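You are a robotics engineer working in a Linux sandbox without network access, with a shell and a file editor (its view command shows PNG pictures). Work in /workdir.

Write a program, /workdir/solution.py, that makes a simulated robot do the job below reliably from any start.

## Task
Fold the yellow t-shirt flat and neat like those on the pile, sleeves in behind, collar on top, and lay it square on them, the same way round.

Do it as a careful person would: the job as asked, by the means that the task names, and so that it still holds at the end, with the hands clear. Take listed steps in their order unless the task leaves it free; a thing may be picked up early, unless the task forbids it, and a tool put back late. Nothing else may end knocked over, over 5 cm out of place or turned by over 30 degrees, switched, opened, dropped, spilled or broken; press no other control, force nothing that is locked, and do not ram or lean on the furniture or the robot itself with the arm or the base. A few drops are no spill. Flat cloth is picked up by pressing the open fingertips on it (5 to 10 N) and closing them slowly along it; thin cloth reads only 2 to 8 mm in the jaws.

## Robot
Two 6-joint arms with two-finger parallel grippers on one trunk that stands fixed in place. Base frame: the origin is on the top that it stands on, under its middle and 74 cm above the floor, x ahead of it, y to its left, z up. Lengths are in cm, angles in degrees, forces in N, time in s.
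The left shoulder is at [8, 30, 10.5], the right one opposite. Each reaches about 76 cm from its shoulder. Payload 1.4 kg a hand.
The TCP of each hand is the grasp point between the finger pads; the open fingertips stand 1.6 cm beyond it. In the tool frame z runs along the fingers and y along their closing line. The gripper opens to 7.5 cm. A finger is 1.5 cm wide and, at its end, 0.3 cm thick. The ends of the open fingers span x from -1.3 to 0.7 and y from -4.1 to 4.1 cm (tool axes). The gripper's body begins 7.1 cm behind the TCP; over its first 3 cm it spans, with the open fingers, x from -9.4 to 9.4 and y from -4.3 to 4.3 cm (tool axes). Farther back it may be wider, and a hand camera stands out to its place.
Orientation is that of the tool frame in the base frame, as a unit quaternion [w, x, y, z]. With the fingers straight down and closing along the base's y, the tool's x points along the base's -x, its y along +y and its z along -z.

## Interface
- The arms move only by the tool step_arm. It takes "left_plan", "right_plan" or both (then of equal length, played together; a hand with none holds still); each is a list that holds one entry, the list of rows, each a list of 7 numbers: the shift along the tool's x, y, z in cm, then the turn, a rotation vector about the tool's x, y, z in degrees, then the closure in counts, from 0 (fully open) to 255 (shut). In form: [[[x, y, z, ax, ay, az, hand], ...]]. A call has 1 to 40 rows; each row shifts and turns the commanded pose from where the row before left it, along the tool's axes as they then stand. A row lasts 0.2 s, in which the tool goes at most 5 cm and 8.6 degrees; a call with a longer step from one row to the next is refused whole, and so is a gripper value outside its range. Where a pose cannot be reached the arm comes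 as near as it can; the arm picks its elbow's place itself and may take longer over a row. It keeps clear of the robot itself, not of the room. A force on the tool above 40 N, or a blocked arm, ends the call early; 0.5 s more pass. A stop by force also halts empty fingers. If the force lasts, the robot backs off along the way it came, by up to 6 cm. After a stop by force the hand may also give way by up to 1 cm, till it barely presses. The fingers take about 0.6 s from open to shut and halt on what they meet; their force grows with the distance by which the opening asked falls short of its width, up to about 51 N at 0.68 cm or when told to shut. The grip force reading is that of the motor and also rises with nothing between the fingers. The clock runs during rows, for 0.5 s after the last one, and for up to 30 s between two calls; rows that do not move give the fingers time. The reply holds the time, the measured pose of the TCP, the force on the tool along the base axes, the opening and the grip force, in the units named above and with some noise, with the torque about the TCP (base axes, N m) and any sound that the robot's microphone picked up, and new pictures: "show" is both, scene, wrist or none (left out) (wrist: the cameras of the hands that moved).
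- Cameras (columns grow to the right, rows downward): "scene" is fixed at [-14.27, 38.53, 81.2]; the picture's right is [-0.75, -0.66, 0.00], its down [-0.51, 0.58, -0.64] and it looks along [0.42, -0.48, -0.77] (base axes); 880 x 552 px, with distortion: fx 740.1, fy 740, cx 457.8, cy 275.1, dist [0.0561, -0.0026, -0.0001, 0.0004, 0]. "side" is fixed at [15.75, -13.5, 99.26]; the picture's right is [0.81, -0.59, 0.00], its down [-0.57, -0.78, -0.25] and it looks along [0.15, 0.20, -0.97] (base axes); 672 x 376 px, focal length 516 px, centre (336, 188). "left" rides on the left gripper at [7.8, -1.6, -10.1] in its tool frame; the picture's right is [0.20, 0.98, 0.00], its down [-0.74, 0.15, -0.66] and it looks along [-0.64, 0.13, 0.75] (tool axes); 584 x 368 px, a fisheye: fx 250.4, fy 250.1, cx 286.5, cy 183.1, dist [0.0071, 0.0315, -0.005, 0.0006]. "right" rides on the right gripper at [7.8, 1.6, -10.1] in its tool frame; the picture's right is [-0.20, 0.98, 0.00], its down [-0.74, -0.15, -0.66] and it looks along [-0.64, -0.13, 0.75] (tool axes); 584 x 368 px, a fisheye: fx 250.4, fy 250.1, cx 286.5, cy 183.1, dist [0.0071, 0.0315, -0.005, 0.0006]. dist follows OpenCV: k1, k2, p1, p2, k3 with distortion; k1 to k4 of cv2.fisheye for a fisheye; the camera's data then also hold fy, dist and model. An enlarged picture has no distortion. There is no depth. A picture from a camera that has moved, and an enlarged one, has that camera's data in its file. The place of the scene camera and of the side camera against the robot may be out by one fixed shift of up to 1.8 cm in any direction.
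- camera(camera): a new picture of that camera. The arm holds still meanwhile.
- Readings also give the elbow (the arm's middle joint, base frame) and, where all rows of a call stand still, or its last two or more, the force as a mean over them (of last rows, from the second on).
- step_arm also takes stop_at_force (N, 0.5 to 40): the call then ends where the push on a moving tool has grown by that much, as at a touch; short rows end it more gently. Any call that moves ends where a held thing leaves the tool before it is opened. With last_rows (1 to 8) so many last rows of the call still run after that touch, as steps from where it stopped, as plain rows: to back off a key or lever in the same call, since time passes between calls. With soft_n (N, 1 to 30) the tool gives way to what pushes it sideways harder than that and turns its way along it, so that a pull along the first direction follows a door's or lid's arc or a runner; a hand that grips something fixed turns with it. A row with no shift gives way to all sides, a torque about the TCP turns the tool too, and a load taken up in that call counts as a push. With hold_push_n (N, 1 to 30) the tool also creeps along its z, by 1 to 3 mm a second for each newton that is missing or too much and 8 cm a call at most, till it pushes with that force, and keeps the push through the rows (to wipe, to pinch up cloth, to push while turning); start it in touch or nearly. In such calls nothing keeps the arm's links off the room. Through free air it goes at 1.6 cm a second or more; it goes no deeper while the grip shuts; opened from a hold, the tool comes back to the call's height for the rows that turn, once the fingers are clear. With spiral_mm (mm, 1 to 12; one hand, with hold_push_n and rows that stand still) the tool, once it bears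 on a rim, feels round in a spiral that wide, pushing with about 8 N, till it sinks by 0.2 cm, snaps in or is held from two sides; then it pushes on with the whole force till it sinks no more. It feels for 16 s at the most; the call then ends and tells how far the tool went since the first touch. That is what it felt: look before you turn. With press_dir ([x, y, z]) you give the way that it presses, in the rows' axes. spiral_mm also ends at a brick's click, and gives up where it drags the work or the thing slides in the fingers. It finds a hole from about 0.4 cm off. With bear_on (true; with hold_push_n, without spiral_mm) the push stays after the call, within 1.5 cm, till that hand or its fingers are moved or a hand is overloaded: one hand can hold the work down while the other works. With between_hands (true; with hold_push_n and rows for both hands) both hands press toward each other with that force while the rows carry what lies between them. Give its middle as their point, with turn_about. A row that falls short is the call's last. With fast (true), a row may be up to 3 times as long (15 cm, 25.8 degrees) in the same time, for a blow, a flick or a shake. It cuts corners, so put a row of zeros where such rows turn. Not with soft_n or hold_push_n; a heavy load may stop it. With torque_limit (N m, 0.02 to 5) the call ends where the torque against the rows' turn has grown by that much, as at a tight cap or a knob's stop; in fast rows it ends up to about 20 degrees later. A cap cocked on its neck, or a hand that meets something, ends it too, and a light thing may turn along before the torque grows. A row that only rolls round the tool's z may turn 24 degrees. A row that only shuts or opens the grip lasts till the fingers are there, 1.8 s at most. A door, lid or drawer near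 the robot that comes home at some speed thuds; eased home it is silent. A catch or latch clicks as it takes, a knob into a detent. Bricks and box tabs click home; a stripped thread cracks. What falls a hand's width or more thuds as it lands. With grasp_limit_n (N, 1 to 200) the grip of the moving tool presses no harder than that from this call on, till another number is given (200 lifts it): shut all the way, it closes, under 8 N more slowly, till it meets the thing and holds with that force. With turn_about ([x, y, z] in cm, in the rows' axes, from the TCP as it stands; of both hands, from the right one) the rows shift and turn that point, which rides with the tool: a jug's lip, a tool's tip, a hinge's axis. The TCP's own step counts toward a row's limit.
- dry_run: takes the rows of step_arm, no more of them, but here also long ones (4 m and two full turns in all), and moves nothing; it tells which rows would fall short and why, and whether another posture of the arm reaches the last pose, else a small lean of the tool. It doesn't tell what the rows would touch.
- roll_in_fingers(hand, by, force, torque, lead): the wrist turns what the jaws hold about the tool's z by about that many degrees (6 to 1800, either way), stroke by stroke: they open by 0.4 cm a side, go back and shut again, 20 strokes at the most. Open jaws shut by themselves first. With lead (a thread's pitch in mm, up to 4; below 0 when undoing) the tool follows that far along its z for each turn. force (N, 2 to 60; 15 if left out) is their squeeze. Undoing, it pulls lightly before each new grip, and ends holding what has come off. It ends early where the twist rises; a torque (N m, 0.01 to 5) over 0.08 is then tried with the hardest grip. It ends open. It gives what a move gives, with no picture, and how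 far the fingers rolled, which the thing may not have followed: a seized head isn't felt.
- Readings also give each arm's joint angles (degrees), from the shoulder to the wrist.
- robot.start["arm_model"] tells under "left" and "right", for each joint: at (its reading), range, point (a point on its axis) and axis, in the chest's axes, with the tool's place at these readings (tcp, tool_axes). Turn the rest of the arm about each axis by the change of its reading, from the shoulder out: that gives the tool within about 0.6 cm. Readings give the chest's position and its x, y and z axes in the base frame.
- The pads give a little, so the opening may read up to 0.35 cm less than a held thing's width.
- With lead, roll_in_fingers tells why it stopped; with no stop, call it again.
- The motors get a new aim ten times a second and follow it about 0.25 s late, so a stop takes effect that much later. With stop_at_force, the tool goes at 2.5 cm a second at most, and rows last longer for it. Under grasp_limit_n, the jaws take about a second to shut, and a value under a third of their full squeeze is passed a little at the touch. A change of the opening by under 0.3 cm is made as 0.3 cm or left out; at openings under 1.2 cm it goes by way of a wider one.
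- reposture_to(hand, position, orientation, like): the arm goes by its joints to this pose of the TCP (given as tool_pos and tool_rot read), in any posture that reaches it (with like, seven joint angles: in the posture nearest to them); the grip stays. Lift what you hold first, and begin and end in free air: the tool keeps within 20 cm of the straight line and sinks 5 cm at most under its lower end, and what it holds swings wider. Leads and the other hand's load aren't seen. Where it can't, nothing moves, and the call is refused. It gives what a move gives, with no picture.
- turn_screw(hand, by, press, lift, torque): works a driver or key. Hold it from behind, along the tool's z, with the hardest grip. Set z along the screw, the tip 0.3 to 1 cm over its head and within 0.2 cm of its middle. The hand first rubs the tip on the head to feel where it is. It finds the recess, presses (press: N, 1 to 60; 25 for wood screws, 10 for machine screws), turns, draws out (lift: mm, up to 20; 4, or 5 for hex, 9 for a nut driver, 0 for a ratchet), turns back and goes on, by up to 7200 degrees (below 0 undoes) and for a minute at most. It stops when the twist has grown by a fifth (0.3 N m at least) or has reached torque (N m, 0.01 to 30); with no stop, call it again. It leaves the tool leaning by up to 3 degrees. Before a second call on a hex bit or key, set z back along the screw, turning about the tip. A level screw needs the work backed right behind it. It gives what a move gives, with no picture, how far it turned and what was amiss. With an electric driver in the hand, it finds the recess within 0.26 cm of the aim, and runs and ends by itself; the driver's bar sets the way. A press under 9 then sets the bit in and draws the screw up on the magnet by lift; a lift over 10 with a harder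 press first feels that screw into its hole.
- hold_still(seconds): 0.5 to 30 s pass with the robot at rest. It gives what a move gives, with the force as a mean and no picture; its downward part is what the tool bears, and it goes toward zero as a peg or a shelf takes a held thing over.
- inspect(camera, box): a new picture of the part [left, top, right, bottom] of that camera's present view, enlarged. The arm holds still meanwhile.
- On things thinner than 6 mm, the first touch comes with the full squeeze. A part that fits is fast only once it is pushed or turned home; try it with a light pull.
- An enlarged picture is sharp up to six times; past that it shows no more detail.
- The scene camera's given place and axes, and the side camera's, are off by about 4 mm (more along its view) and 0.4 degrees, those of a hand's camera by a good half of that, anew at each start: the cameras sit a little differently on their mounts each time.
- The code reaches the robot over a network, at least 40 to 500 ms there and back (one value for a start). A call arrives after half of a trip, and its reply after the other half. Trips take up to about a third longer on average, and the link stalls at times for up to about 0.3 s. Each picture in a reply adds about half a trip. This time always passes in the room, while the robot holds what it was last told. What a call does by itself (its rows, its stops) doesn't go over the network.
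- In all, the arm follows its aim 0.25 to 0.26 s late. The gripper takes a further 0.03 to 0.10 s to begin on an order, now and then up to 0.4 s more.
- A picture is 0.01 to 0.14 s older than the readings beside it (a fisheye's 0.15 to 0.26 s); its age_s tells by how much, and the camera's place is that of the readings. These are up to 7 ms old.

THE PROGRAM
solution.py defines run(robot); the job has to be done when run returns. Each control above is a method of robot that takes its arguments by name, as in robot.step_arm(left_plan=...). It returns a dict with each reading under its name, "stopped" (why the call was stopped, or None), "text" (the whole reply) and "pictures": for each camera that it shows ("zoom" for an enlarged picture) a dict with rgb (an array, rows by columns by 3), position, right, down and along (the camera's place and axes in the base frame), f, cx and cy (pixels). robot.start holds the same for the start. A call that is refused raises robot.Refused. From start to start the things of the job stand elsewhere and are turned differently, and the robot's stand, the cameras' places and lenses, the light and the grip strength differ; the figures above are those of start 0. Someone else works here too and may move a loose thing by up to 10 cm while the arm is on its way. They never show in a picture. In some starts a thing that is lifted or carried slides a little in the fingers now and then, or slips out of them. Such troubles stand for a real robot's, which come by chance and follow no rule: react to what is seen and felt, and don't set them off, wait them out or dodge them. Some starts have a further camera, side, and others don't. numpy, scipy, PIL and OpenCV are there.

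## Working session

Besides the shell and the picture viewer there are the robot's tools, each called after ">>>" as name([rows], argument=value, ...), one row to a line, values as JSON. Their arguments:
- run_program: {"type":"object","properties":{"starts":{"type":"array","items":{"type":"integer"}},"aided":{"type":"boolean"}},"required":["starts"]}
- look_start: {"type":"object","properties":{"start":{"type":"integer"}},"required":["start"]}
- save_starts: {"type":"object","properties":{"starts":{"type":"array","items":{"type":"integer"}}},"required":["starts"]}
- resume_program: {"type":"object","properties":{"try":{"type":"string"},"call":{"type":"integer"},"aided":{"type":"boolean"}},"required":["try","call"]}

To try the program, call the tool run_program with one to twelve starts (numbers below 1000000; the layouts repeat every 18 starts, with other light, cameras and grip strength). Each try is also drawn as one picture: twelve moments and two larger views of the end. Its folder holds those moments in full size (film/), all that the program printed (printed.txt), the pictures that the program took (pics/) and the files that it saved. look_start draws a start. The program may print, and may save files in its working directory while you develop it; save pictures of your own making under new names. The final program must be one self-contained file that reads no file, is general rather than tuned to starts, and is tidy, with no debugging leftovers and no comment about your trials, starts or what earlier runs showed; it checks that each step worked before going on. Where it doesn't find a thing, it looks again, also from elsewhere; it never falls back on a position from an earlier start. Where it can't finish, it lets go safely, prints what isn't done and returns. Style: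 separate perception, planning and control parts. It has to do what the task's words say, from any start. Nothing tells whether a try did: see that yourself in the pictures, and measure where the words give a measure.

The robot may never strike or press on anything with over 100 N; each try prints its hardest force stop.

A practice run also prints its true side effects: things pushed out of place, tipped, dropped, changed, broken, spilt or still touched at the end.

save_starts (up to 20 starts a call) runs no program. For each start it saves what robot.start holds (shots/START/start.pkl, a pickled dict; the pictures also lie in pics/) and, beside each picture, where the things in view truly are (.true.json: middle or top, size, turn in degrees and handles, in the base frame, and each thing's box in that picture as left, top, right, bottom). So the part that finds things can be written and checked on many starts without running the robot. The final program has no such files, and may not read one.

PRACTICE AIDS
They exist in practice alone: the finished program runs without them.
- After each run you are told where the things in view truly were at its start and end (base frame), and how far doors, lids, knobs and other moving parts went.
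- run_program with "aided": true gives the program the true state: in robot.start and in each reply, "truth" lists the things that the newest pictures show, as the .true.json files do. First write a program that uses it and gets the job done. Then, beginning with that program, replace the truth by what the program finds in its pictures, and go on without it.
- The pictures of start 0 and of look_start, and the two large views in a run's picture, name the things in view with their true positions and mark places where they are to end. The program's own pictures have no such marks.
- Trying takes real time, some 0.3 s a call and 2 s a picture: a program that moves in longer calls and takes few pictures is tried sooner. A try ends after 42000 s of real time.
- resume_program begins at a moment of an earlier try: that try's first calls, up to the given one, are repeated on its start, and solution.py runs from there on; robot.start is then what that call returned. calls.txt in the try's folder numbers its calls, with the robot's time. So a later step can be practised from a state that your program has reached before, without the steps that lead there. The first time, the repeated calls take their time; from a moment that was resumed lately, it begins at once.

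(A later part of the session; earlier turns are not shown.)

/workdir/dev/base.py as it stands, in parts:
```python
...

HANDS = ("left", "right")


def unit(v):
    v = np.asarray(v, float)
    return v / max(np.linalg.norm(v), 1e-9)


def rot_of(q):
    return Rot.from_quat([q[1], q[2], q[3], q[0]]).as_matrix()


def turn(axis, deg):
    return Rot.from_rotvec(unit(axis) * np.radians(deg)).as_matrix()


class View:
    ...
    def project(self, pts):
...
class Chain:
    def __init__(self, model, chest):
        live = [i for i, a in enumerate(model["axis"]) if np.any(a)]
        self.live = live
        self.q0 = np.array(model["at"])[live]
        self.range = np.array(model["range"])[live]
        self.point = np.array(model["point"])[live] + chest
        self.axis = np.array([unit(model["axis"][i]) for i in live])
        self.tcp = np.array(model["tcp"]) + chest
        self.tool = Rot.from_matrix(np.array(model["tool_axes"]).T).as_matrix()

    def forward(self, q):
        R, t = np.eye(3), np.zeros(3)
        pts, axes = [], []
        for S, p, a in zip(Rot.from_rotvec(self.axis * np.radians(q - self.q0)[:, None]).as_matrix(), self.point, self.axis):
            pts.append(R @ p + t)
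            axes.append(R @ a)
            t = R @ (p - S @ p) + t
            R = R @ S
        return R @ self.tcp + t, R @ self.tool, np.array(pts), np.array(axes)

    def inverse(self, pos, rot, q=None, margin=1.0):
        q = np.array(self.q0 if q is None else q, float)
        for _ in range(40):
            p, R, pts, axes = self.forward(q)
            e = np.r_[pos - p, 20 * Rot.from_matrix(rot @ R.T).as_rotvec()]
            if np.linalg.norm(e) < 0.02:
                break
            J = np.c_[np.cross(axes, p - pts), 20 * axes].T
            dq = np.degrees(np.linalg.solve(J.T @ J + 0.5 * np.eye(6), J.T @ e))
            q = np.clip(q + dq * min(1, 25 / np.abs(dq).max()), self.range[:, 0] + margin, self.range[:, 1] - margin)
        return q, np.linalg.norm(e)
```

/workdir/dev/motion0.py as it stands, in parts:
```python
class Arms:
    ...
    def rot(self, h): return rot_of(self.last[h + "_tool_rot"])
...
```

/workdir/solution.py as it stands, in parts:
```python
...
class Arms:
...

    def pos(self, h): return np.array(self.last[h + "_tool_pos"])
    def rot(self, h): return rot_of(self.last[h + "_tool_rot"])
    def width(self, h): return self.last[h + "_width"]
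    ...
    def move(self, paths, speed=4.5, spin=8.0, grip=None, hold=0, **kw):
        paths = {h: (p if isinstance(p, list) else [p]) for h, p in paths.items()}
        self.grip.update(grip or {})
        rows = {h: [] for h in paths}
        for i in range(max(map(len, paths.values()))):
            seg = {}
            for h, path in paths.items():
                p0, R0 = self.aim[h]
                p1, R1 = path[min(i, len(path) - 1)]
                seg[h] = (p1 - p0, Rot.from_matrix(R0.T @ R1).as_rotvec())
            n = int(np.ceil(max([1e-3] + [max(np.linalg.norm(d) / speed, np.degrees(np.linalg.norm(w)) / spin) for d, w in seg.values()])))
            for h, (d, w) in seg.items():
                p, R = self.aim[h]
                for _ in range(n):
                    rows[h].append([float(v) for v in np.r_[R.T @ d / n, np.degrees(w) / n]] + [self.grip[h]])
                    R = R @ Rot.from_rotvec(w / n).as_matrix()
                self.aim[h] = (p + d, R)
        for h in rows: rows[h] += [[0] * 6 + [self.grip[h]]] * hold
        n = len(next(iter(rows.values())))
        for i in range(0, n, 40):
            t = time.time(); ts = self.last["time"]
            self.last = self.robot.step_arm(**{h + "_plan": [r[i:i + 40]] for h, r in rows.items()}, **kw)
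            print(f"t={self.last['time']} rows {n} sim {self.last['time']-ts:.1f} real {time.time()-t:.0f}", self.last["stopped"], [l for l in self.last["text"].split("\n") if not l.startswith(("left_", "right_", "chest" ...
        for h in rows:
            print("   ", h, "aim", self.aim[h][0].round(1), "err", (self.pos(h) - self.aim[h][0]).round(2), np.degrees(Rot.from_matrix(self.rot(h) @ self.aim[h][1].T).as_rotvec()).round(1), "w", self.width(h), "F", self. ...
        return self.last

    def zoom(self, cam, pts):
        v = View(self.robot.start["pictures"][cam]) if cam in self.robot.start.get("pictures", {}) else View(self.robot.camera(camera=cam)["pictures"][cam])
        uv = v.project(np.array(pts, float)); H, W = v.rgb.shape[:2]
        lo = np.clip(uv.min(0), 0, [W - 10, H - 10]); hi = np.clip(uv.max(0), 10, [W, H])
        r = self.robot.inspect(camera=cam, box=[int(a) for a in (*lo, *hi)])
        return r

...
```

```bash
cd /workdir && rm -rf runs/004* && python3 - <<'E'
s=open('dev/base.py').read()
s=s[:s.index("    def inverse(self")]
s+='''    def joints(self, pos, rot):
        """Joint angles (elbow up) for stacks of tool poses; NaN where out of reach."""
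        wrist = pos + rot @ self.wrist_in_tool
        flat = wrist[..., :2] - self.point[0, :2]
        az = np.arctan2(flat[..., 1], flat[..., 0])
        out = np.stack([np.cos(az), np.sin(az), 0 * az], -1)
        side = np.stack([-np.sin(az), np.cos(az), 0 * az], -1)
        along = rot[..., 2]
        pitch = np.arctan2((along * out).sum(-1), along[..., 2])
        swing = np.arcsin(np.clip((along * side).sum(-1), -1, 1))
        hinge = out * np.cos(pitch)[..., None] - UP * np.sin(pitch)[..., None]
        roll = np.arctan2((rot[..., 1] * hinge).sum(-1), (rot[..., 0] * hinge).sum(-1))
        r = np.linalg.norm(flat, axis=-1) - self.shoulder[0] - self.links[2] * np.sin(pitch)
        z = wrist[..., 2] - self.shoulder[1] - self.links[2] * np.cos(pitch)
        a, b = self.links[:2]
        with np.errstate(invalid="ignore"):
            elbow = np.arccos((r * r + z * z - a * a - b * b) / (2 * a * b))
        upper = np.arctan2(r, z) - np.arctan2(b * np.sin(elbow), a + b * np.cos(elbow))
        angles = np.stack([az, upper, elbow, pitch % (2 * np.pi) - upper - elbow, swing, roll], -1)
        return np.degrees(angles) * self.sign + self.zero

    def slack(self, pos, rot):
        """Degrees left to the nearest joint limit; negative where a pose is out of reach."""
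        q = self.joints(pos, rot)
        room = np.minimum(q - self.range[:, 0], self.range[:, 1] - q).min(-1)
        return np.nan_to_num(np.minimum(room, q[..., 2] - self.zero[2] - 8), nan=-99.0)
'''
s=s.replace('''.T).as_matrix()

    def forward''','''.T).as_matrix()
        p, a = self.point, self.axis
        wrist = p[5] + a[5] * ((p[4] - p[5]) @ a[5])
        self.wrist_in_tool = self.tool.T @ (wrist - self.tcp)
        self.shoulder = np.linalg.norm((p[1] - p[0])[:2]), p[1, 2]
        self.links = [np.linalg.norm(d) for d in (p[2] - p[1], p[3] - p[2], wrist - p[3])]
        self.sign = np.sign([a[0, 2], 1, 1, 1, np.cross(a[4], self.tool[:, 2]) @ a[3], -a[5] @ self.tool[:, 2]])
        self.zero = np.zeros(6)
        self.zero = self.q0 - self.joints(self.tcp, self.tool)

    def forward''').replace('HANDS = ("left", "right")','HANDS = ("left", "right")\nUP = np.array([0.0, 0.0, 1.0])')
open('dev/base.py','w').write(s)
E
cat > tmp/t2.py <<'E'
import sys,pickle; sys.path[:0]=['/workdir/dev','/workdir']
from base import *
np.set_printoptions(precision=2,suppress=True,linewidth=200)
s=pickle.load(open('shots/1/start.pkl','rb'))
for h in HANDS:
    c=Chain(s['arm_model'][h],np.array([0,0,10.5]))
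    print(c.links,c.shoulder,c.wrist_in_tool,c.sign,c.zero)
    for k in range(3):
        q=c.q0+np.random.uniform(-40,40,6); p,R,_,_=c.forward(q); print(q,c.joints(p,R)-q)
c=Chain(s['arm_model']['left'],np.array([0,0,10.5]))
D=np.diag([-1.,1,-1])
T=np.arange(-80,170,2)
for roll in (0,90):
  print('r   ',*[f'{r:9d}' for r in range(10,75,5)])
  for z in (1,5,10,15,20,30,40,50,55,60,65,70,75):
    o=[]
    for r in range(10,75,5):
        Rs=np.array([turn([0,1,0],-t)@turn([0,0,1],roll)@D for t in T]); ok=c.slack(np.array([6.+r,30,z]),Rs)>2
        o.append(f'{T[ok].min():4d}:{T[ok].max():4d}' if ok.any() else ' '*9)
    print(f'{z:4d}',*o)
E
python3 tmp/t2.py
```

```text
[np.float64(26.40706155557638), np.float64(25.221280697062152), np.float64(7.398583307607029)] (np.float64(2.000099997500125), np.float64(10.5)) [ -4.41  -0.   -16.63] [-1.  1.  1.  1.  1.  1.] [  0.01  -0.01  13.77 -13.77  90.     0.01]
[-32.55  26.27  81.89  72.61 104.97 -28.23] [ 0. -0. -0.  0.  0.  0.]
[ 23.46   6.21 106.91  86.28 115.31 -12.52] [-0.   -0.    0.01 -0.01  0.   -0.  ]
[-39.13   7.4  113.99  70.46  64.66 -36.37] [-0.    0.    0.01 -0.01  0.   -0.  ]
[np.float64(26.405419898195145), np.float64(25.226789331978022), np.float64(7.399039554209086)] (np.float64(2.000099997500125), np.float64(10.5)) [ -4.4    0.   -16.63] [ 1.  1.  1.  1. -1. -1.] [ -0.     0.02  13.72 -13.74  90.     0.  ]
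[ 13.14   8.56  45.5   58.54 115.28  34.22] [-0.    0.    0.01 -0.01 -0.    0.  ]
[ 38.59  38.48 111.42  70.07 116.84  37.62] [-0.  0.  0. -0.  0. -0.]
[ 36.34   5.09  83.54  85.6  125.08 -18.74] [-0.   -0.    0.01 -0.01 -0.   -0.  ]
r           10        15        20        25        30        35        40        45        50        55        60        65        70
   1  -72:  36  -58:  48  -46:  50  -36:  56  -28:  64  -20:  76  -12:  80   -2:  82    8:  88   20:  92   32:  98   44: 104   56: 118
   5  -58:  42  -46:  52  -36:  62  -28:  64  -22:  70  -14:  84   -6:  86    2:  88   12:  92   24:  96   34: 100   46: 108   58: 120
  10  -26:  48  -24:  58  -22:  70  -16:  76  -12:  80   -6:  90    0:  92    8:  94   18:  98   28: 100   38: 106   50: 112   62: 122
  15    6:  50   -4:  66   -6:  76   -4:  88   -2:  90    2: 100    8: 100   14: 102   24: 104   34: 106   44: 110   54: 116   66: 128
  20   26:  50   16:  74   10:  84    8: 100   10: 102   12: 108   16: 108   22: 108   30: 110   40: 112   50: 116   60: 122   72: 134
  30   50:  50   42:  74   36: 104   32: 124   30: 128   32: 124   36: 122   40: 122   48: 122   56: 124   64: 128   74: 134   86: 146
  40             60: 154   56: 152   52: 146   52: 140   52: 138   56: 136   62: 136   68: 136   74: 138   82: 142   92: 160  106: 140
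  50  160: 168  136: 166   74: 160   72: 156   74: 152   76: 150   78: 148   82: 148   88: 150   94: 154  102: 166  116: 148          
  55  160: 168  136: 168   86: 166   84: 162   86: 158   86: 156   90: 156   94: 156   98: 160  106: 168  116: 160                    
  60  160: 168  136: 168   98: 168   96: 168   98: 166   98: 164  102: 164  106: 166  110: 168  120: 168                              
  65  160: 168  136: 168  110: 168  108: 168  108: 168  110: 168  114: 168  118: 168  126: 168                                        
  70  160: 168  136: 168  122: 168  120: 168  122: 168  124: 168  128: 168  134: 168                                                  
  75  160: 168  136: 168  134: 168  134: 168  136: 168  138: 168  148: 168                                                            
r           10        15        20        25        30        35        40        45        50        55        60        65        70
   1  -64: 118  -52:  98  -44:  40  -36:  46  -30:  56  -24:  70  -16:  74  -10:  78    0:  82   10:  88   22:  96   34: 106   46: 118
   5  -44: 118  -40:  98  -34:  52  -28:  54  -24:  62  -18:  76  -12:  78   -4:  82    2:  86   14:  92   24:  98   36: 108   48: 122
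  10  -10: 118  -18:  98  -18:  68  -16:  66  -14:  70  -10:  84   -4:  86    2:  88    8:  92   18:  96   28: 102   40: 112   52: 126
  15  118: 118    2:  62   -4:  74   -4:  78   -4:  80    0:  92    4:  94    8:  96   14:  98   24: 102   34: 108   44: 116   58: 130
  20             20:  58   12:  82    8:  90    8:  92    8: 102   12: 102   16: 102   22: 104   30: 108   40: 114   50: 122   62: 134
  30                       34: 112   30: 114   28: 120   28: 116   28: 116   32: 116   38: 118   46: 122   54: 126   64: 150   78: 134
  40                       54: 142   48: 136   46: 134   46: 132   46: 130   50: 130   58: 132   64: 136   72: 144   82: 148  100: 128
  50            158: 158   72: 154   66: 150   64: 148   66: 146   68: 146   72: 146   78: 150   84: 168   94: 154  110: 134          
  55            158: 164   78: 160   76: 156   76: 154   76: 154   80: 154   84: 156   88: 162   96: 164  108: 146                    
  60            158: 168   88: 166   86: 164   86: 162   88: 162   92: 162   96: 168  102: 168  110: 156                              
  65            158: 168   98: 168   98: 168   98: 168  100: 168  104: 168  108: 168  116: 160                                        
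  70            158: 168  108: 168  110: 168  112: 168  114: 168  118: 168  126: 162                                                  
  75            158: 168  122: 168  124: 168  126: 168  130: 168  142: 158                                                            
```

```bash
cd /workdir && cat > dev/motion.py <<'E'

from dataclasses import dataclass, replace
OPEN, SHUT = 0, 255
DOWN = np.diag([-1.0, 1.0, -1.0])
SIDE = {"left": 1, "right": -1}
OTHER = {"left": "right", "right": "left"}
_log = None
def log(*a):
    global _log
    _log = _log or open("log.txt", "w")
    np.set_printoptions(precision=1, suppress=True, linewidth=200)
    print(*a, file=_log, flush=True)


@dataclass(frozen=True)
class Aim:
    """A hand's goal: TCP place, turn about the vertical, lean of the fingers (degrees toward x and y), closure."""
    pos: tuple
    yaw: float = 0.0
    lean: tuple = (0.0, 0.0)
    grip: float = OPEN

    def vector(self):
        return np.r_[self.pos, self.yaw, self.lean, self.grip]

    def to(self, pos=None, **changes):
        return replace(self, pos=np.array(self.pos if pos is None else pos, float), **changes)

    def by(self, shift, **changes):
        return self.to(np.add(self.pos, shift), **changes)

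    def at_height(self, z, **changes):
        return self.to([self.pos[0], self.pos[1], z], **changes)


def leaning(lean):
    lean = np.radians(lean)
    v = np.stack([lean[..., 1], -lean[..., 0], 0 * lean[..., 0]], -1)
    return Rot.from_rotvec(v.reshape(-1, 3)).as_matrix().reshape(v.shape + (3,))


def orient(chain, aims, margin=4.0):
    """Tool orientations for aim vectors, tipped outward just as far as the arm's reach demands."""
    aims = np.atleast_2d(aims)
    wish = leaning(aims[:, 4:6]) @ Rot.from_euler("z", aims[:, 3], degrees=True).as_matrix() @ DOWN
    out = aims[:, :2] - chain.point[0, :2]
    out /= np.linalg.norm(out, axis=1, keepdims=True)
    tips = np.arange(0.0, 150.0, 1.5)
    rots = leaning(out[:, None] * tips[:, None]) @ wish[:, None]
    slack = chain.slack(aims[:, None, :3], rots)
    best = np.argmax(np.minimum(slack, margin), axis=1)
    rows = np.arange(len(aims))
    return rots[rows, best], slack[rows, best] > 0, tips[best]


class Arms:
    def __init__(self, robot, model=None):
        self.robot = robot
        self.last = robot.start
        model = model or robot.start["arm_model"]
        self.chain = {h: Chain(model[h], np.array(robot.start["chest position"])) for h in HANDS}
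        self.sent = {h: (self.pos(h), self.rot(h)) for h in HANDS}
        self.aim = {h: Aim(self.pos(h), grip=OPEN if self.width(h) > 3 else SHUT) for h in HANDS}

    def pos(self, h): return np.array(self.last[h + "_tool_pos"])
    def rot(self, h): return rot_of(self.last[h + "_tool_rot"])
    def width(self, h): return self.last[h + "_width"]

    def bearing(self, h, p):
        d = np.asarray(p, float)[:2] - self.chain[h].point[0, :2]
        return np.degrees(np.arctan2(d[1], d[0]))

    def _leg(self, goals, hands):
        speed = goals.get("speed", 40.0) * 0.2
        s = np.linspace(0, 1, 25)
        ends = {h: (self.aim[h].vector(), goals.get(h, self.aim[h]).vector()) for h in hands}
        cost = np.full(len(s) - 1, goals.get("time", 0.2) / 0.2 / (len(s) - 1))
        for h, (a, b) in ends.items():
            rots = Rot.from_matrix(orient(self.chain[h], a + s[:, None] * (b - a))[0])
            spin = np.degrees((rots[:-1].inv() * rots[1:]).magnitude())
            cost = np.maximum(cost, np.maximum(spin / goals.get("spin", 18.0), np.linalg.norm(b[:3] - a[:3]) / len(cost) / speed))
        total = np.r_[0, np.cumsum(cost)]
        s = np.interp(np.linspace(0, total[-1], int(np.ceil(total[-1] - 1e-6)) + 1)[1:], total, s)
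        rows = {}
        for h, (a, b) in ends.items():
            aims = a + s[:, None] * (b - a)
            rots, ok, _ = orient(self.chain[h], aims)
            if not ok.all(): log("UNREACHABLE", h, aims[~ok][0])
            rows[h] = [self._row(h, v[:3], R, v[6]) for v, R in zip(aims, rots)]
            self.aim[h] = goals.get(h, self.aim[h])
        return rows

    def _row(self, h, pos, rot, grip):
        p, R = self.sent[h]
        w = Rot.from_matrix(R.T @ rot).as_rotvec(degrees=True)
        w *= min(1.0, 25.0 / max(np.linalg.norm(w), 1e-9))
        self.sent[h] = pos, R @ Rot.from_rotvec(w, degrees=True).as_matrix()
        return [round(float(v), 4) for v in np.r_[R.T @ (pos - p), w]] + [int(round(grip))]

    def move(self, *legs, **options):
        hands = [h for h in HANDS if any(h in leg for leg in legs)]
        rows = {h: [] for h in hands}
        for leg in legs:
            for h, r in self._leg(leg, hands).items():
                rows[h] += r
        table = np.array(list(rows.values()))
        if np.linalg.norm(table[..., :3], axis=-1).max() > 4.95 or np.linalg.norm(table[..., 3:6], axis=-1).max() > 8.5:
            options["fast"] = True
        n = table.shape[1]
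        for i in range(0, n, 40):
            t = time.time(); ts = self.last["time"]
            self.last = self.robot.step_arm(**{h + "_plan": [r[i:i + 40]] for h, r in rows.items()}, **options)
            log(f"t={self.last['time']} rows {n} sim {self.last['time']-ts:.1f} real {time.time()-t:.0f}", self.last["stopped"] or "", *[l for l in self.last["text"].split("\n") if not l.startswith(("left_", "right_", "chest", "time")) and "joints allow" not in l])
        for h in rows:
            log("   ", h, "aim", self.sent[h][0], "err", self.pos(h) - self.sent[h][0], np.degrees(Rot.from_matrix(self.rot(h) @ self.sent[h][1].T).as_rotvec()), "w", self.width(h), "F", self.last[h + "_wrist_force"])
        shirt(self.last)
        return self.last

    def zoom(self, cam, pts):
        v = View(self.robot.start["pictures"][cam])
        uv = v.project(np.array(pts, float)); H, W = v.rgb.shape[:2]
        lo = np.clip(uv.min(0), 0, [W - 10, H - 10]); hi = np.clip(uv.max(0), 10, [W, H])
        return View(self.robot.inspect(camera=cam, box=[int(a) for a in (*lo, *hi)])["pictures"]["zoom"])

    def look(self, cam):
        r = self.robot.camera(camera=cam)
        shirt(r)
        return View(r["pictures"][cam])

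TRUTH = {}
def shirt(r):
    t = [t for t in r.get("truth", []) if t["name"].startswith("yellow")]
    if t and t[0]["own_corners"] != TRUTH.get("own_corners"):
        TRUTH.update(t[0])
        log("      truth", t[0]["own_corners"], "neck", t[0]["neck"], "open", t[0]["lies_open"], "top", t[0]["top_z"])
E
cat > dev/e3.py <<'E'
def yellow(rgb):
    hsv=cv2.cvtColor(rgb,cv2.COLOR_RGB2HSV)
    return (hsv[...,0]>=16)&(hsv[...,0]<=35)&(hsv[...,1]>150)&(hsv[...,2]>40)
def cloth_pts(v,z=1):
    m=ndimage.binary_opening(yellow(v.top(z)),iterations=1)
    lab,n=ndimage.label(m); 
    sz=np.bincount(lab.ravel()); sz[0]=0
    i,j=np.nonzero(sz[lab]>150)
    return np.c_[70-i/4,80-j/4]
def fit_yaw(A,h,p,yaw):
    b=A.bearing(h,p); return (yaw-b+90)%180-90+b
def pinch(A,h,p,yaw,z=0.0):
    a=Aim(np.r_[p[:2],10],fit_yaw(A,h,p,yaw))
    return [{h:a},{h:a.at_height(3),'speed':25},{h:a.at_height(z),'time':.4},{h:a.at_height(z,grip=SHUT),'time':.8},{'time':.2}]
def run(robot):
    A=Arms(robot); shirt(robot.start)
    seed=int(abs(robot.start['pictures']['side']['position'][0])*100); rng=np.random.default_rng(seed)
    P=cloth_pts(View(robot.start['pictures']['side']),2); c=P.mean(0)
    ang=rng.uniform(-2.0,2.0); d=np.array([np.cos(ang),np.sin(ang)])
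    p=P[np.argmax(P@d)]; p=p+2*unit(c-p); log('ang',ang,p)
    h='left'; yaw=np.degrees(np.arctan2(*(c-p)[::-1]))
    A.move({'right':Aim([35,-35,25],0)})
    for k in range(3):
        o=OTHER[h]; s=SIDE[h]
        legs=pinch(A,h,p,yaw); 
        if k: legs[0][o]=A.aim[o].to(grip=OPEN); legs[3][o]=Aim([35,-s*35,25])
        A.move(*legs)
        top=np.array([30,-s*3,68.])
        watch=Aim([38,-s*42,35],yaw=s*75,lean=(0,s*35))
        A.move({h:A.aim[h].at_height(12)},{h:Aim(top,A.bearing(h,top),grip=SHUT),o:watch},{'time':.4},show='both')
        A.move({h:Aim([30,s*2,50],A.bearing(h,[30,s*2]),grip=SHUT),o:Aim([30,-s*42,20],0),'speed':30},{h:Aim([30,s*22,20],A.bearing(h,[30,s*22]),grip=SHUT),'speed':30})
        v=A.look('side'); P=cloth_pts(v); 
        r=np.linalg.norm(P-[30,s*30],axis=1); p=P[np.argmax(r)]; c=P[np.linalg.norm(P-p,axis=1)<6].mean(0)
        yaw=np.degrees(np.arctan2(*(c-p)[::-1])); p=p+1.5*unit(c-p); log('tip',p,yaw)
        h=o
    o=OTHER[h]
    A.move(*pinch(A,h,p,yaw))
    A.move({h:A.aim[h].at_height(12)},{x:Aim([35,SIDE[x]*27,50],0,grip=SHUT) for x in HANDS},{'time':.4},show='both')
    A.move({x:Aim([44,SIDE[x]*27,30],0,grip=SHUT) for x in HANDS},{**{x:Aim([22,SIDE[x]*27,8],0,grip=SHUT) for x in HANDS},'speed':25},show='both')
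    A.look('side')
E
cat dev/base.py dev/motion.py dev/e3.py > solution.py
cat > fake.py <<'E'
import pickle,sys,os,numpy as np, importlib.util
from scipy.spatial.transform import Rotation as Rot
class Fake:
    class Refused(Exception): pass
    def __init__(s,i):
        s.start=pickle.load(open(f'/workdir/shots/{i}/start.pkl','rb')); s.s=dict(s.start)
    def step_arm(s,**k):
        for h in('left','right'):
            if h+'_plan' in k:
                rows=k[h+'_plan'][0]; assert len(rows)<=40
                q=s.s[h+'_tool_rot'];R=Rot.from_quat(list(q[1:])+[q[0]]);p=np.array(s.s[h+'_tool_pos'])
                m=3 if k.get('fast') else 1
                for r in rows:
                    assert np.linalg.norm(r[:3])<=5*m and np.linalg.norm(r[3:6])<=8.6*m,r
                    p=p+R.apply(r[:3]);R=R*Rot.from_rotvec(r[3:6],degrees=True)
                q=R.as_quat(); s.s[h+'_tool_rot']=[q[3],*q[:3]]; s.s[h+'_tool_pos']=list(p); s.s[h+'_width']=max(.4,7.5*(1-r[6]/255))
        s.s['time']=round(s.s['time']+.2*len(rows)+.6,1)
        return dict(s.s)
    def hold_still(s,seconds): return dict(s.s)
    def camera(s,camera): return dict(s.s)
    def inspect(s,camera,box): return dict(s.s,pictures={'zoom':s.s['pictures'][camera]})
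if __name__=='__main__':
    sp=importlib.util.spec_from_file_location('solution','/workdir/solution.py'); m=importlib.util.module_from_spec(sp); sys.modules['solution']=m; sp.loader.exec_module(m)
    os.chdir('/workdir/tmp'); m.run(Fake(int(sys.argv[1])))
E
time python3 fake.py 3; cut -c1-130 tmp/log.txt
```

```text
ang -1.495588161232892 [24.6  4.6]
t=1.0 rows 2 sim 1.0 real 0 
    right aim [ 35. -35.  25.] err [-0.  0.  0.] [0. 0. 0.] w 7.5 F [0.3, -0.1, -0.4]
t=4.2 rows 13 sim 3.2 real 0 
    left aim [24.6  4.6  0. ] err [-0. -0. -0.] [ 0.  0. -0.] w 0.4 F [-0.1, 0.0, -0.9]
t=7.2 rows 12 sim 3.0 real 0 
    left aim [30. -3. 68.] err [-0. -0.  0.] [ 0.  0. -0.] w 0.4 F [-0.1, 0.0, -0.9]
    right aim [ 38. -42.  35.] err [-0.  0. -0.] [-0.  0.  0.] w 7.5 F [0.3, -0.1, -0.4]
t=10.4 rows 13 sim 3.2 real 0 
    left aim [30. 22. 20.] err [-0. -0. -0.] [ 0.  0. -0.] w 0.4 F [-0.1, 0.0, -0.9]
    right aim [ 30. -42.  20.] err [-0.  0. -0.] [-0. -0.  0.] w 7.5 F [0.3, -0.1, -0.4]
tip [24.2  4. ] 92.2412011688125
t=14.0 rows 15 sim 3.6 real 0 
    left aim [35. 35. 25.] err [ 0. -0. -0.] [ 0.  0. -0.] w 7.5 F [-0.1, 0.0, -0.9]
    right aim [24.2  4.   0. ] err [-0.  0. -0.] [-0. -0.  0.] w 0.4 F [0.3, -0.1, -0.4]
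t=17.0 rows 12 sim 3.0 real 0 
    left aim [38. 42. 35.] err [-0. -0. -0.] [ 0.  0. -0.] w 7.5 F [-0.1, 0.0, -0.9]
    right aim [30.  3. 68.] err [-0.  0. -0.] [ 0. -0. -0.] w 0.4 F [0.3, -0.1, -0.4]
t=20.2 rows 13 sim 3.2 real 0 
    left aim [30. 42. 20.] err [-0.  0. -0.] [ 0.  0. -0.] w 7.5 F [-0.1, 0.0, -0.9]
    right aim [ 30. -22.  20.] err [-0.  0. -0.] [ 0. -0.  0.] w 0.4 F [0.3, -0.1, -0.4]
tip [20.1 21.6] -64.7543502147401
t=23.4 rows 13 sim 3.2 real 0 
    left aim [20.1 21.6  0. ] err [-0.  0. -0.] [-0.  0. -0.] w 0.4 F [-0.1, 0.0, -0.9]
    right aim [ 35. -35.  25.] err [-0.  0. -0.] [ 0. -0.  0.] w 7.5 F [0.3, -0.1, -0.4]
t=26.6 rows 13 sim 3.2 real 0 
    left aim [30. -3. 68.] err [-0.  0. -0.] [-0.  0. -0.] w 0.4 F [-0.1, 0.0, -0.9]
    right aim [ 38. -42.  35.] err [-0.  0. -0.] [-0. -0.  0.] w 7.5 F [0.3, -0.1, -0.4]
t=29.8 rows 13 sim 3.2 real 0 
    left aim [30. 22. 20.] err [-0. -0. -0.] [-0.  0. -0.] w 0.4 F [-0.1, 0.0, -0.9]
    right aim [ 30. -42.  20.] err [-0.  0. -0.] [-0. -0.  0.] w 7.5 F [0.3, -0.1, -0.4]
tip [24.2  4. ] 92.2412011688125
t=33.4 rows 15 sim 3.6 real 0 
    right aim [24.2  4.   0. ] err [-0.  0. -0.] [-0. -0.  0.] w 0.4 F [0.3, -0.1, -0.4]
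t=36.2 rows 11 sim 2.8 real 0 
    left aim [35. 27. 50.] err [-0. -0. -0.] [-0.  0. -0.] w 0.4 F [-0.1, 0.0, -0.9]
    right aim [ 35. -27.  50.] err [-0.  0. -0.] [-0. -0.  0.] w 0.4 F [0.3, -0.1, -0.4]
t=38.8 rows 10 sim 2.6 real 0 
    left aim [22. 27.  8.] err [-0. -0. -0.] [-0.  0. -0.] w 0.4 F [-0.1, 0.0, -0.9]
    right aim [ 22. -27.   8.] err [-0.  0. -0.] [ 0. -0.  0.] w 0.4 F [0.3, -0.1, -0.4]
real	0m0.596s
user	0m0.710s
sys	0m0.096s
```

>>> run_program(starts=[2,3,5,6,8,14,15,21,1000,77777,20,5003], aided=true)

```text
start 2: the program ran to its end; ended at 26 s after 17 calls; force stops 0; side effects: child tee is still touched; picture: runs/005_start2/film.png
truly, at the start (base frame, cm): yellow t-shirt middle [18.4, 9.7, 3.6], its own corners (two of the hem, then the upper outer ends) [[18.7, 10.7, 2.4], [17.9, 11.1, 0.1], [18.0, 4.9, 0.1], [13.1, 18.4, 0.1]], the middle of its top edge [11.4, 8.7, 0.5], 18% lying open; folded teal t-shirt middle [22.6, 55.8, 3.1], turned 79.0 degrees; folded red t-shirt middle [22.9, 57.0, 1.0], turned 76.0 degrees
truly, at the end (base frame, cm): yellow t-shirt middle [28.3, 23.6, 2.7], its own corners (two of the hem, then the upper outer ends) [[24.5, 17.2, 0.2], [27.5, 22.3, 5.3], [31.5, 24.1, 1.8], [29.5, 19.0, 0.1]], the middle of its top edge [17.9, 19.5, 1.1], 18% lying open; folded teal t-shirt middle [22.6, 55.8, 3.1], turned 79.0 degrees; folded red t-shirt middle [22.9, 57.0, 1.0], turned 76.0 degrees

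start 3: the program ran to its end; ended at 30 s after 17 calls; force stops 0; side effects: child tee is still touched; picture: runs/005_start3/film.png
truly, at the start (base frame, cm): yellow t-shirt middle [21.1, 12.8, 3.6], its own corners (two of the hem, then the upper outer ends) [[21.9, 13.4, 2.4], [21.5, 14.2, 0.1], [18.1, 9.0, 0.1], [21.6, 23.0, 0.1]], the middle of its top edge [14.7, 15.9, 0.5], 18% lying open; folded teal t-shirt middle [25.7, 53.1, 3.1], turned 115.0 degrees; folded red t-shirt middle [25.5, 54.1, 1.0], turned 113.0 degrees
truly, at the end (base frame, cm): yellow t-shirt middle [26.7, 22.1, 2.7], its own corners (two of the hem, then the upper outer ends) [[26.3, 21.7, 0.5], [27.3, 22.8, 5.1], [31.0, 22.1, 2.6], [31.2, 20.6, 0.1]], the middle of its top edge [21.1, 15.8, 0.6], 17% lying open; folded teal t-shirt middle [25.7, 53.1, 3.1], turned 115.0 degrees; folded red t-shirt middle [25.5, 54.1, 1.0], turned 113.0 degrees

start 5: the program ran to its end; ended at 40 s after 18 calls; force stops 0; side effects: none; picture: runs/005_start5/film.png
truly, at the start (base frame, cm): yellow t-shirt middle [18.6, 6.3, 3.6], its own corners (two of the hem, then the upper outer ends) [[19.3, 7.0, 2.4], [18.8, 7.7, 0.1], [16.2, 2.1, 0.1], [17.6, 16.4, 0.1]], the middle of its top edge [11.9, 8.4, 0.5], 18% lying open; folded teal t-shirt middle [18.0, 56.5, 3.1], turned 82.0 degrees; folded red t-shirt middle [18.3, 57.9, 1.0], turned 79.0 degrees
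truly, at the end (base frame, cm): yellow t-shirt middle [35.8, 18.1, 2.6], its own corners (two of the hem, then the upper outer ends) [[33.8, 19.3, 3.3], [32.3, 15.4, 0.2], [41.1, 10.5, 0.1], [25.7, 24.7, 0.1]], the middle of its top edge [30.1, 12.5, 0.6], 23% lying open; folded teal t-shirt middle [18.0, 56.5, 3.1], turned 82.0 degrees; folded red t-shirt middle [18.3, 57.9, 1.0], turned 79.0 degrees

start 6: the program ran to its end; ended at 26 s after 17 calls; force stops 0; side effects: none; picture: runs/005_start6/film.png
truly, at the start (base frame, cm): yellow t-shirt middle [27.6, 12.0, 3.6], its own corners (two of the hem, then the upper outer ends) [[28.2, 12.8, 2.4], [27.6, 13.4, 0.1], [25.6, 7.6, 0.1], [25.6, 22.0, 0.1]], the middle of its top edge [20.6, 13.4, 0.5], 18% lying open; folded teal t-shirt middle [22.9, 51.5, 3.1], turned 111.0 degrees; folded red t-shirt middle [22.7, 52.2, 1.0], turned 109.0 degrees
truly, at the end (base frame, cm): yellow t-shirt middle [28.5, -3.2, 2.4], its own corners (two of the hem, then the upper outer ends) [[26.5, 2.8, 1.8], [27.7, 5.1, 0.2], [28.2, -6.7, 0.1], [30.0, 4.5, 4.2]], the middle of its top edge [18.2, 1.0, 0.2], 21% lying open; folded teal t-shirt middle [22.9, 51.5, 3.1], turned 111.0 degrees

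start 8: the program ran to its end; ended at 29 s after 17 calls; force stops 0; side effects: none; picture: runs/005_start8/film.png
truly, at the start (base frame, cm): yellow t-shirt middle [21.7, 1.7, 3.6], its own corners (two of the hem, then the upper outer ends) [[22.6, 2.3, 2.4], [22.3, 3.1, 0.1], [18.5, -1.9, 0.1], [22.9, 11.9, 0.1]], the middle of its top edge [15.6, 5.2, 0.5], 18% lying open; folded teal t-shirt middle [29.6, 50.5, 3.1], turned 111.0 degrees; folded red t-shirt middle [29.4, 51.2, 1.0], turned 108.0 degrees
truly, at the end (base frame, cm): yellow t-shirt middle [36.4, 19.9, 3.1], its own corners (two of the hem, then the upper outer ends) [[33.7, 21.9, 1.2], [35.9, 20.9, 0.2], [40.4, 20.7, 0.1], [27.2, 21.1, 0.1]], the middle of its top edge [35.2, 15.0, 0.1], 17% lying open; folded teal t-shirt middle [29.6, 50.5, 3.1], turned 111.0 degrees; folded red t-shirt middle [29.4, 51.2, 1.0], turned 108.0 degrees

start 14: the program ran to its end; ended at 24 s after 17 calls; force stops 0; side effects: none; picture: runs/005_start14/film.png
truly, at the start (base frame, cm): yellow t-shirt middle [27.5, 13.2, 3.6], its own corners (two of the hem, then the upper outer ends) [[28.0, 14.1, 2.4], [27.3, 14.7, 0.1], [26.5, 8.5, 0.1], [23.6, 22.6, 0.1]], the middle of its top edge [20.5, 13.3, 0.5], 18% lying open; folded teal t-shirt middle [21.2, 49.9, 3.1], turned 103.0 degrees; folded red t-shirt middle [21.0, 50.1, 1.0], turned 101.0 degrees
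truly, at the end (base frame, cm): yellow t-shirt middle [26.7, 23.7, 2.7], its own corners (two of the hem, then the upper outer ends) [[33.1, 25.8, 0.2], [27.6, 27.2, 0.2], [28.9, 21.9, 0.1], [18.6, 26.6, 0.1]], the middle of its top edge [20.4, 24.2, 0.1], 20% lying open; folded teal t-shirt middle [21.2, 49.9, 3.1], turned 103.0 degrees

start 15: the program ran to its end; ended at 38 s after 17 calls; force stops 1, the hardest at 157 N; side effects: child tee is still touched; picture: runs/005_start15/film.png
truly, at the start (base frame, cm): yellow t-shirt middle [19.7, 7.1, 3.6], its own corners (two of the hem, then the upper outer ends) [[20.3, 8.0, 2.4], [19.6, 8.6, 0.1], [18.2, 2.5, 0.1], [16.6, 16.8, 0.1]], the middle of its top edge [12.7, 7.8, 0.5], 18% lying open; folded teal t-shirt middle [24.2, 48.2, 3.1], turned 99.0 degrees; folded red t-shirt middle [24.0, 48.4, 1.0], turned 97.0 degrees
truly, at the end (base frame, cm): yellow t-shirt middle [24.7, 21.7, 2.2], its own corners (two of the hem, then the upper outer ends) [[23.7, 15.3, 0.2], [26.7, 23.2, 0.6], [28.1, 28.9, 0.5], [24.1, 9.9, 0.8]], the middle of its top edge [25.2, 25.9, 3.6], 24% lying open; folded teal t-shirt middle [24.2, 48.2, 3.1], turned 99.0 degrees; folded red t-shirt middle [24.0, 48.4, 1.0], turned 97.0 degrees

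start 21: the program ran to its end; ended at 19 s after 17 calls; force stops 0; side effects: none; picture: runs/005_start21/film.png
truly, at the start (base frame, cm): yellow t-shirt middle [21.1, 12.8, 3.6], its own corners (two of the hem, then the upper outer ends) [[21.9, 13.4, 2.4], [21.5, 14.2, 0.1], [18.1, 9.0, 0.1], [21.6, 23.0, 0.1]], the middle of its top edge [14.7, 15.9, 0.5], 18% lying open; folded teal t-shirt middle [25.7, 53.1, 3.1], turned 115.0 degrees; folded red t-shirt middle [25.5, 54.1, 1.0], turned 113.0 degrees
truly, at the end (base frame, cm): yellow t-shirt middle [21.1, 12.8, 3.6], its own corners (two of the hem, then the upper outer ends) [[21.9, 13.4, 2.4], [21.5, 14.2, 0.1], [18.1, 9.0, 0.1], [21.6, 23.0, 0.1]], the middle of its top edge [14.7, 15.9, 0.5], 18% lying open

start 1000: the program ran to its end; ended at 28 s after 17 calls; force stops 0; side effects: child tee is still touched; picture: runs/005_start1000/film.png
truly, at the start (base frame, cm): yellow t-shirt middle [18.2, 6.5, 3.6], its own corners (two of the hem, then the upper outer ends) [[18.9, 7.2, 2.4], [18.4, 7.9, 0.1], [15.9, 2.2, 0.1], [17.1, 16.6, 0.1]], the middle of its top edge [11.4, 8.5, 0.5], 18% lying open; folded teal t-shirt middle [24.9, 44.8, 3.1], turned 93.0 degrees; folded red t-shirt middle [24.8, 45.5, 1.0], turned 90.0 degrees
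truly, at the end (base frame, cm): yellow t-shirt middle [33.9, 19.5, 2.7], its own corners (two of the hem, then the upper outer ends) [[32.0, 19.0, 2.7], [35.1, 18.2, 1.4], [35.9, 17.6, 0.1], [25.5, 16.0, 0.1]], the middle of its top edge [37.6, 16.8, 1.5], 19% lying open; folded teal t-shirt middle [24.9, 44.8, 3.1], turned 93.0 degrees; folded red t-shirt middle [24.8, 45.5, 1.0], turned 90.0 degrees

start 77777: the program ran to its end; ended at 26 s after 17 calls; force stops 0; side effects: none; picture: runs/005_start77777/film.png
truly, at the start (base frame, cm): yellow t-shirt middle [16.6, 7.1, 3.6], its own corners (two of the hem, then the upper outer ends) [[17.3, 7.8, 2.4], [16.8, 8.6, 0.1], [14.1, 3.0, 0.1], [15.8, 17.3, 0.1]], the middle of its top edge [9.9, 9.4, 0.5], 18% lying open; folded teal t-shirt middle [24.7, 54.4, 3.1], turned 112.0 degrees; folded red t-shirt middle [24.5, 55.1, 1.0], turned 109.0 degrees
truly, at the end (base frame, cm): yellow t-shirt middle [25.8, 24.5, 2.6], its own corners (two of the hem, then the upper outer ends) [[29.1, 25.5, 0.2], [26.9, 25.8, 0.3], [26.1, 17.5, 0.1], [27.0, 30.5, 0.1]], the middle of its top edge [21.8, 24.6, 0.2], 22% lying open; folded teal t-shirt middle [24.7, 54.4, 3.1], turned 112.0 degrees; folded red t-shirt middle [24.5, 55.1, 1.0], turned 109.0 degrees

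start 20: the program ran to its end; ended at 24 s after 17 calls; force stops 0; side effects: none; picture: runs/005_start20/film.png
truly, at the start (base frame, cm): yellow t-shirt middle [18.4, 9.7, 3.6], its own corners (two of the hem, then the upper outer ends) [[18.7, 10.7, 2.4], [17.9, 11.1, 0.1], [18.0, 4.9, 0.1], [13.1, 18.4, 0.1]], the middle of its top edge [11.4, 8.7, 0.5], 18% lying open; folded teal t-shirt middle [22.6, 55.8, 3.1], turned 79.0 degrees; folded red t-shirt middle [22.9, 57.0, 1.0], turned 76.0 degrees
truly, at the end (base frame, cm): yellow t-shirt middle [30.5, 22.3, 2.8], its own corners (two of the hem, then the upper outer ends) [[28.0, 16.3, 1.5], [29.5, 20.4, 5.2], [33.4, 23.5, 2.4], [32.1, 16.8, 0.1]], the middle of its top edge [22.9, 16.6, 1.7], 18% lying open

start 5003: the program ran to its end; ended at 36 s after 17 calls; force stops 1, the hardest at 152 N; side effects: child tee is still touched; picture: runs/005_start5003/film.png
truly, at the start (base frame, cm): yellow t-shirt middle [16.6, 7.1, 3.6], its own corners (two of the hem, then the upper outer ends) [[17.3, 7.8, 2.4], [16.8, 8.6, 0.1], [14.1, 3.0, 0.1], [15.8, 17.3, 0.1]], the middle of its top edge [9.9, 9.4, 0.5], 18% lying open; folded teal t-shirt middle [24.7, 54.4, 3.1], turned 112.0 degrees; folded red t-shirt middle [24.5, 55.1, 1.0], turned 109.0 degrees
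truly, at the end (base frame, cm): yellow t-shirt middle [28.1, 21.0, 3.1], its own corners (two of the hem, then the upper outer ends) [[30.4, 9.9, 1.7], [26.2, 21.9, 2.7], [29.7, 21.4, 4.7], [30.6, 8.4, 0.2]], the middle of its top edge [23.1, 28.1, 0.5], 19% lying open; folded teal t-shirt middle [24.7, 54.4, 3.1], turned 112.0 degrees; folded red t-shirt middle [24.5, 55.1, 1.0], turned 109.0 degrees
```

```bash
cd /workdir; cut -c1-330 runs/005_start15/log.txt; for d in runs/005*; do echo $d; grep -E "^t=.*real [0-9]+ [a-z]" $d/log.txt | cut -c1-200 | head -3; done
```

```text
      truth [[20.3, 8.0, 2.4], [19.6, 8.6, 0.1], [18.2, 2.5, 0.1], [16.6, 16.8, 0.1]] neck [12.7, 7.8, 0.5] open 0.18 top 10.9
ang 1.0831883114995424 [24.  11.9]
t=1.0 rows 2 sim 1.0 real 1 
    right aim [ 35. -35.  25.] err [-0.2  0.2  0.5] [ 0.6 -2.  -1. ] w 7.5 F [-2.2, 1.1, -1.0]
t=6.0 rows 17 sim 5.0 real 125 
    left aim [24.  11.9  0. ] err [-0.2  0.9  2.2] [ 2.3 -0.2  0.8] w 1.5 F [-2.5, 0.6, 19.2]
      truth [[20.7, 8.0, 1.4], [19.5, 8.0, 0.1], [18.3, 2.4, 0.1], [18.2, 16.8, 0.8]] neck [12.9, 7.5, 0.6] open 0.18 top 7.7
t=9.2 rows 13 sim 3.2 real 124 
    left aim [30. -3. 68.] err [ 0.2 -0.3 -1.1] [2.8 0.5 0.3] w 1.23 F [-1.5, 1.4, -4.4]
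    right aim [ 38. -42.  35.] err [ 0.1 -0.2 -0.6] [ 0.6  2.  -0.8] w 7.5 F [1.4, -0.8, 2.5]
      truth [[27.2, -1.9, 73.3], [24.5, -7.2, 70.1], [27.7, -8.6, 56.6], [25.7, -8.3, 65.9]] neck [18.7, -6.8, 67.8] open 0.14 top 75.9
t=12.5 rows 13 sim 3.3 real 102 
    left aim [30. 22. 20.] err [-0.  -0.1  0.3] [-0.  -0.8 -0.5] w 1.17 F [0.6, -0.5, 0.6]
    right aim [ 30. -42.  20.] err [ 0.2 -0.2  0.4] [-0.  -1.2  0.4] w 7.5 F [0.0, -1.3, 1.1]
      truth [[35.0, 20.5, 20.3], [35.9, 18.5, 10.9], [33.5, 18.1, 0.1], [31.2, 19.1, 10.4]] neck [37.4, 14.3, 8.0] open 0.1 top 27.2
      truth [[35.0, 20.5, 20.3], [35.8, 18.2, 10.9], [33.5, 18.1, 0.1], [31.1, 18.8, 10.4]] neck [37.1, 14.0, 8.1] open 0.1 top 27.2
tip [44.5 19.3] 177.1227371946086
t=16.6 rows 17 sim 4.1 real 63 
    left aim [35. 35. 25.] err [0.  0.1 0. ] [ 0.4 -0.2  0.5] w 7.5 F [0.0, -1.2, -2.0]
    right aim [44.5 19.3  0. ] err [0.3 0.1 1.9] [ 0.9 -1.2  0.2] w 0.0 F [-1.4, -2.0, 2.1]
      truth [[32.5, 18.9, 2.2], [35.0, 21.7, 2.3], [33.7, 18.0, 0.1], [26.8, 16.9, 0.1]] neck [39.2, 18.3, 0.2] open 0.19 top 7.6
t=19.6 rows 12 sim 3.0 real 15 
    left aim [38. 42. 35.] err [ 0.4  0.3 -0.1] [0.2 0.9 0.6] w 7.5 F [0.5, -0.7, 0.1]
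    right aim [30.  3. 68.] err [-0.4  0.3 -0.2] [-0.4  0.5  0.7] w 0.0 F [1.6, 0.1, 1.9]
t=22.9 rows 13 sim 3.3 real 2 
    left aim [30. 42. 20.] err [-0.1  0.1  0.5] [-0.1 -0.4 -0.1] w 7.5 F [-1.1, 1.7, 1.1]
    right aim [ 30. -22.  20.] err [0.2 0.3 0.2] [ 0.3 -1.4 -0.5] w 0.0 F [0.7, 0.5, -0.1]
tip [38.6 28.3] -125.70140804838078
t=26.2 rows 13 sim 3.3 real 25 
    left aim [38.6 28.3  0. ] err [-1.   0.5  1.6] [ 1.3  2.3 -0.7] w 0.18 F [-2.0, 2.0, 9.4]
    right aim [ 35. -35.  25.] err [-0.  -0.2 -0.2] [-0.1 -0.8 -0.6] w 7.5 F [-1.8, 0.2, -2.9]
      truth [[32.4, 18.9, 2.3], [34.7, 21.8, 2.3], [33.7, 18.1, 0.1], [26.8, 16.8, 0.1]] neck [39.1, 18.8, 0.2] open 0.19 top 7.5
t=29.4 rows 13 sim 3.2 real 32 
    left aim [30. -3. 68.] err [ 0.4 -0.  -1.1] [ 1.5  1.5 -0.4] w 0.18 F [0.3, 1.2, -1.2]
    right aim [ 38. -42.  35.] err [-0.   0.  -0.5] [ 0.4  1.4 -0.7] w 7.5 F [1.0, -0.5, 2.9]
      truth [[23.5, 2.0, 28.6], [26.2, 2.3, 36.5], [34.6, -1.1, 52.9], [22.7, -7.0, 36.0]] neck [32.4, -8.3, 57.3] open 0.12 top 68.1
t=32.8 rows 13 sim 3.4 real 20 
    left aim [30. 22. 20.] err [ 0.4 -0.   0.3] [ 0.1 -1.   0.7] w 0.18 F [0.5, -0.4, 0.6]
    right aim [ 30. -42.  20.] err [ 0.3 -0.2  0.4] [-0.2 -1.6  0.4] w 7.5 F [-0.2, -1.3, 1.2]
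      truth [[23.8, 15.3, 0.2], [27.6, 22.7, 0.7], [29.9, 25.0, 5.5], [23.5, 9.9, 1.0]] neck [32.8, 18.1, 8.6] open 0.17 top 21.1
      truth [[23.8, 15.3, 0.2], [27.6, 22.7, 0.7], [30.0, 24.9, 5.5], [23.5, 9.9, 1.0]] neck [32.8, 18.3, 8.6] open 0.17 top 21.1
tip [25.8 10.8] 57.017027310625565
t=34.9 rows 16 sim 2.1 real 13  right hand out of reach, approached as far as the arm can: row 7 (row 7: the arm would meet the other arm; short by 5.5 cm and 8.0 degrees)
    right aim [25.8 10.8  0. ] err [ 0.2 -5.  11.2] [ 4.2 -1.9 -5. ] w 7.5 F [-3.2, -4.5, -1.4]
      truth [[23.8, 15.3, 0.2], [27.6, 22.7, 0.7], [29.9, 24.9, 5.5], [23.5, 9.9, 1.0]] neck [33.0, 17.8, 8.8] open 0.17 top 21.1
t=36.2 rows 11 sim 1.3 real 10  right hand out of reach, approached as far as the arm can: row 1 (row 1: joint 4 at its end (1 is at the shoulder); short by 1.9 cm and 1.0 degrees)
    left aim [35. 27. 50.] err [ -4.6  -5.  -29.7] [ 17.4  59.9 -15.2] w 0.18 F [1.8, -0.8, 1.4]
    right aim [ 35. -27.  50.] err [ -8.9  32.6 -36. ] [-36.3  59.4  46. ] w 0.0 F [1.6, 3.9, -0.1]
t=37.8 rows 10 sim 1.6 real 15 stopped in row 5 (right hand): the force on the tool passed its limit at 157 N (the readings are from after the stop); the commanded pose is now the measured one left hand out of reach, approached as far as the arm can: row 4 (row 4: the arm would meet the robot's body; short by 2.3 cm and 4.0 degr
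    left aim [22. 27.  8.] err [-2.9  1.3 -2.7] [  7.8  25.9 -17.3] w 0.18 F [1.0, 0.2, 0.1]
    right aim [ 22. -27.   8.] err [-2.6 20.6 -5.9] [-16.3  24.4  50.9] w 0.0 F [-1.5, -3.3, -0.5]
      truth [[23.7, 15.3, 0.2], [26.7, 23.2, 0.6], [28.1, 28.9, 0.5], [24.1, 9.9, 0.7]] neck [25.2, 25.9, 3.6] open 0.24 top 8.7
runs/005_start1000
t=26.4 rows 11 sim 2.1 real 3 stopped in row 5 (right hand): the arm was blocked; the commanded pose is now the measured one left hand out of reach, approached as far as the arm can: row 4 (row 4: joi
runs/005_start14
t=14.3 rows 17 sim 2.1 real 28 stopped in row 8 (left hand): the arm was blocked (arm near the other arm); the commanded pose is now the measured one right hand out of reach, approached as far as the 
t=23.3 rows 10 sim 0.9 real 2 stopped in row 1 (left hand): the arm was blocked (arm near the other arm); the commanded pose is now the measured one left hand out of reach, approached as far as the ar
runs/005_start15
t=37.8 rows 10 sim 1.6 real 15 stopped in row 5 (right hand): the force on the tool passed its limit at 157 N (the readings are from after the stop); the commanded pose is now the measured one left ha
runs/005_start2
t=14.6 rows 17 sim 2.5 real 35 stopped in row 8 (left hand): the arm was blocked (arm near the other arm); the commanded pose is now the measured one right hand out of reach, approached as far as the 
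runs/005_start20
t=14.1 rows 17 sim 2.3 real 34 stopped in row 8 (left hand): the arm was blocked (arm near the other arm); the commanded pose is now the measured one right hand out of reach, approached as far as the 
runs/005_start21
runs/005_start3
runs/005_start5
runs/005_start5003
t=34.7 rows 10 sim 2.3 real 12 stopped in row 5 (right hand): the force on the tool passed its limit at 152 N (the readings are from after the stop); the commanded pose is now the measured one left ha
runs/005_start6
t=25.4 rows 10 sim 2.4 real 3 stopped in row 9 (left hand): the arm was blocked (arm near the other arm); the commanded pose is now the measured one left hand out of reach, approached as far as the ar
runs/005_start77777
t=14.5 rows 17 sim 2.5 real 34 stopped in row 8 (left hand): the arm was blocked (arm near the other arm); the commanded pose is now the measured one right hand out of reach, approached as far as the 
runs/005_start8
t=16.9 rows 17 sim 2.8 real 36 stopped in row 9 (left hand): the arm was blocked (arm near the other arm); the commanded pose is now the measured one right hand out of reach, approached as far as the 
```

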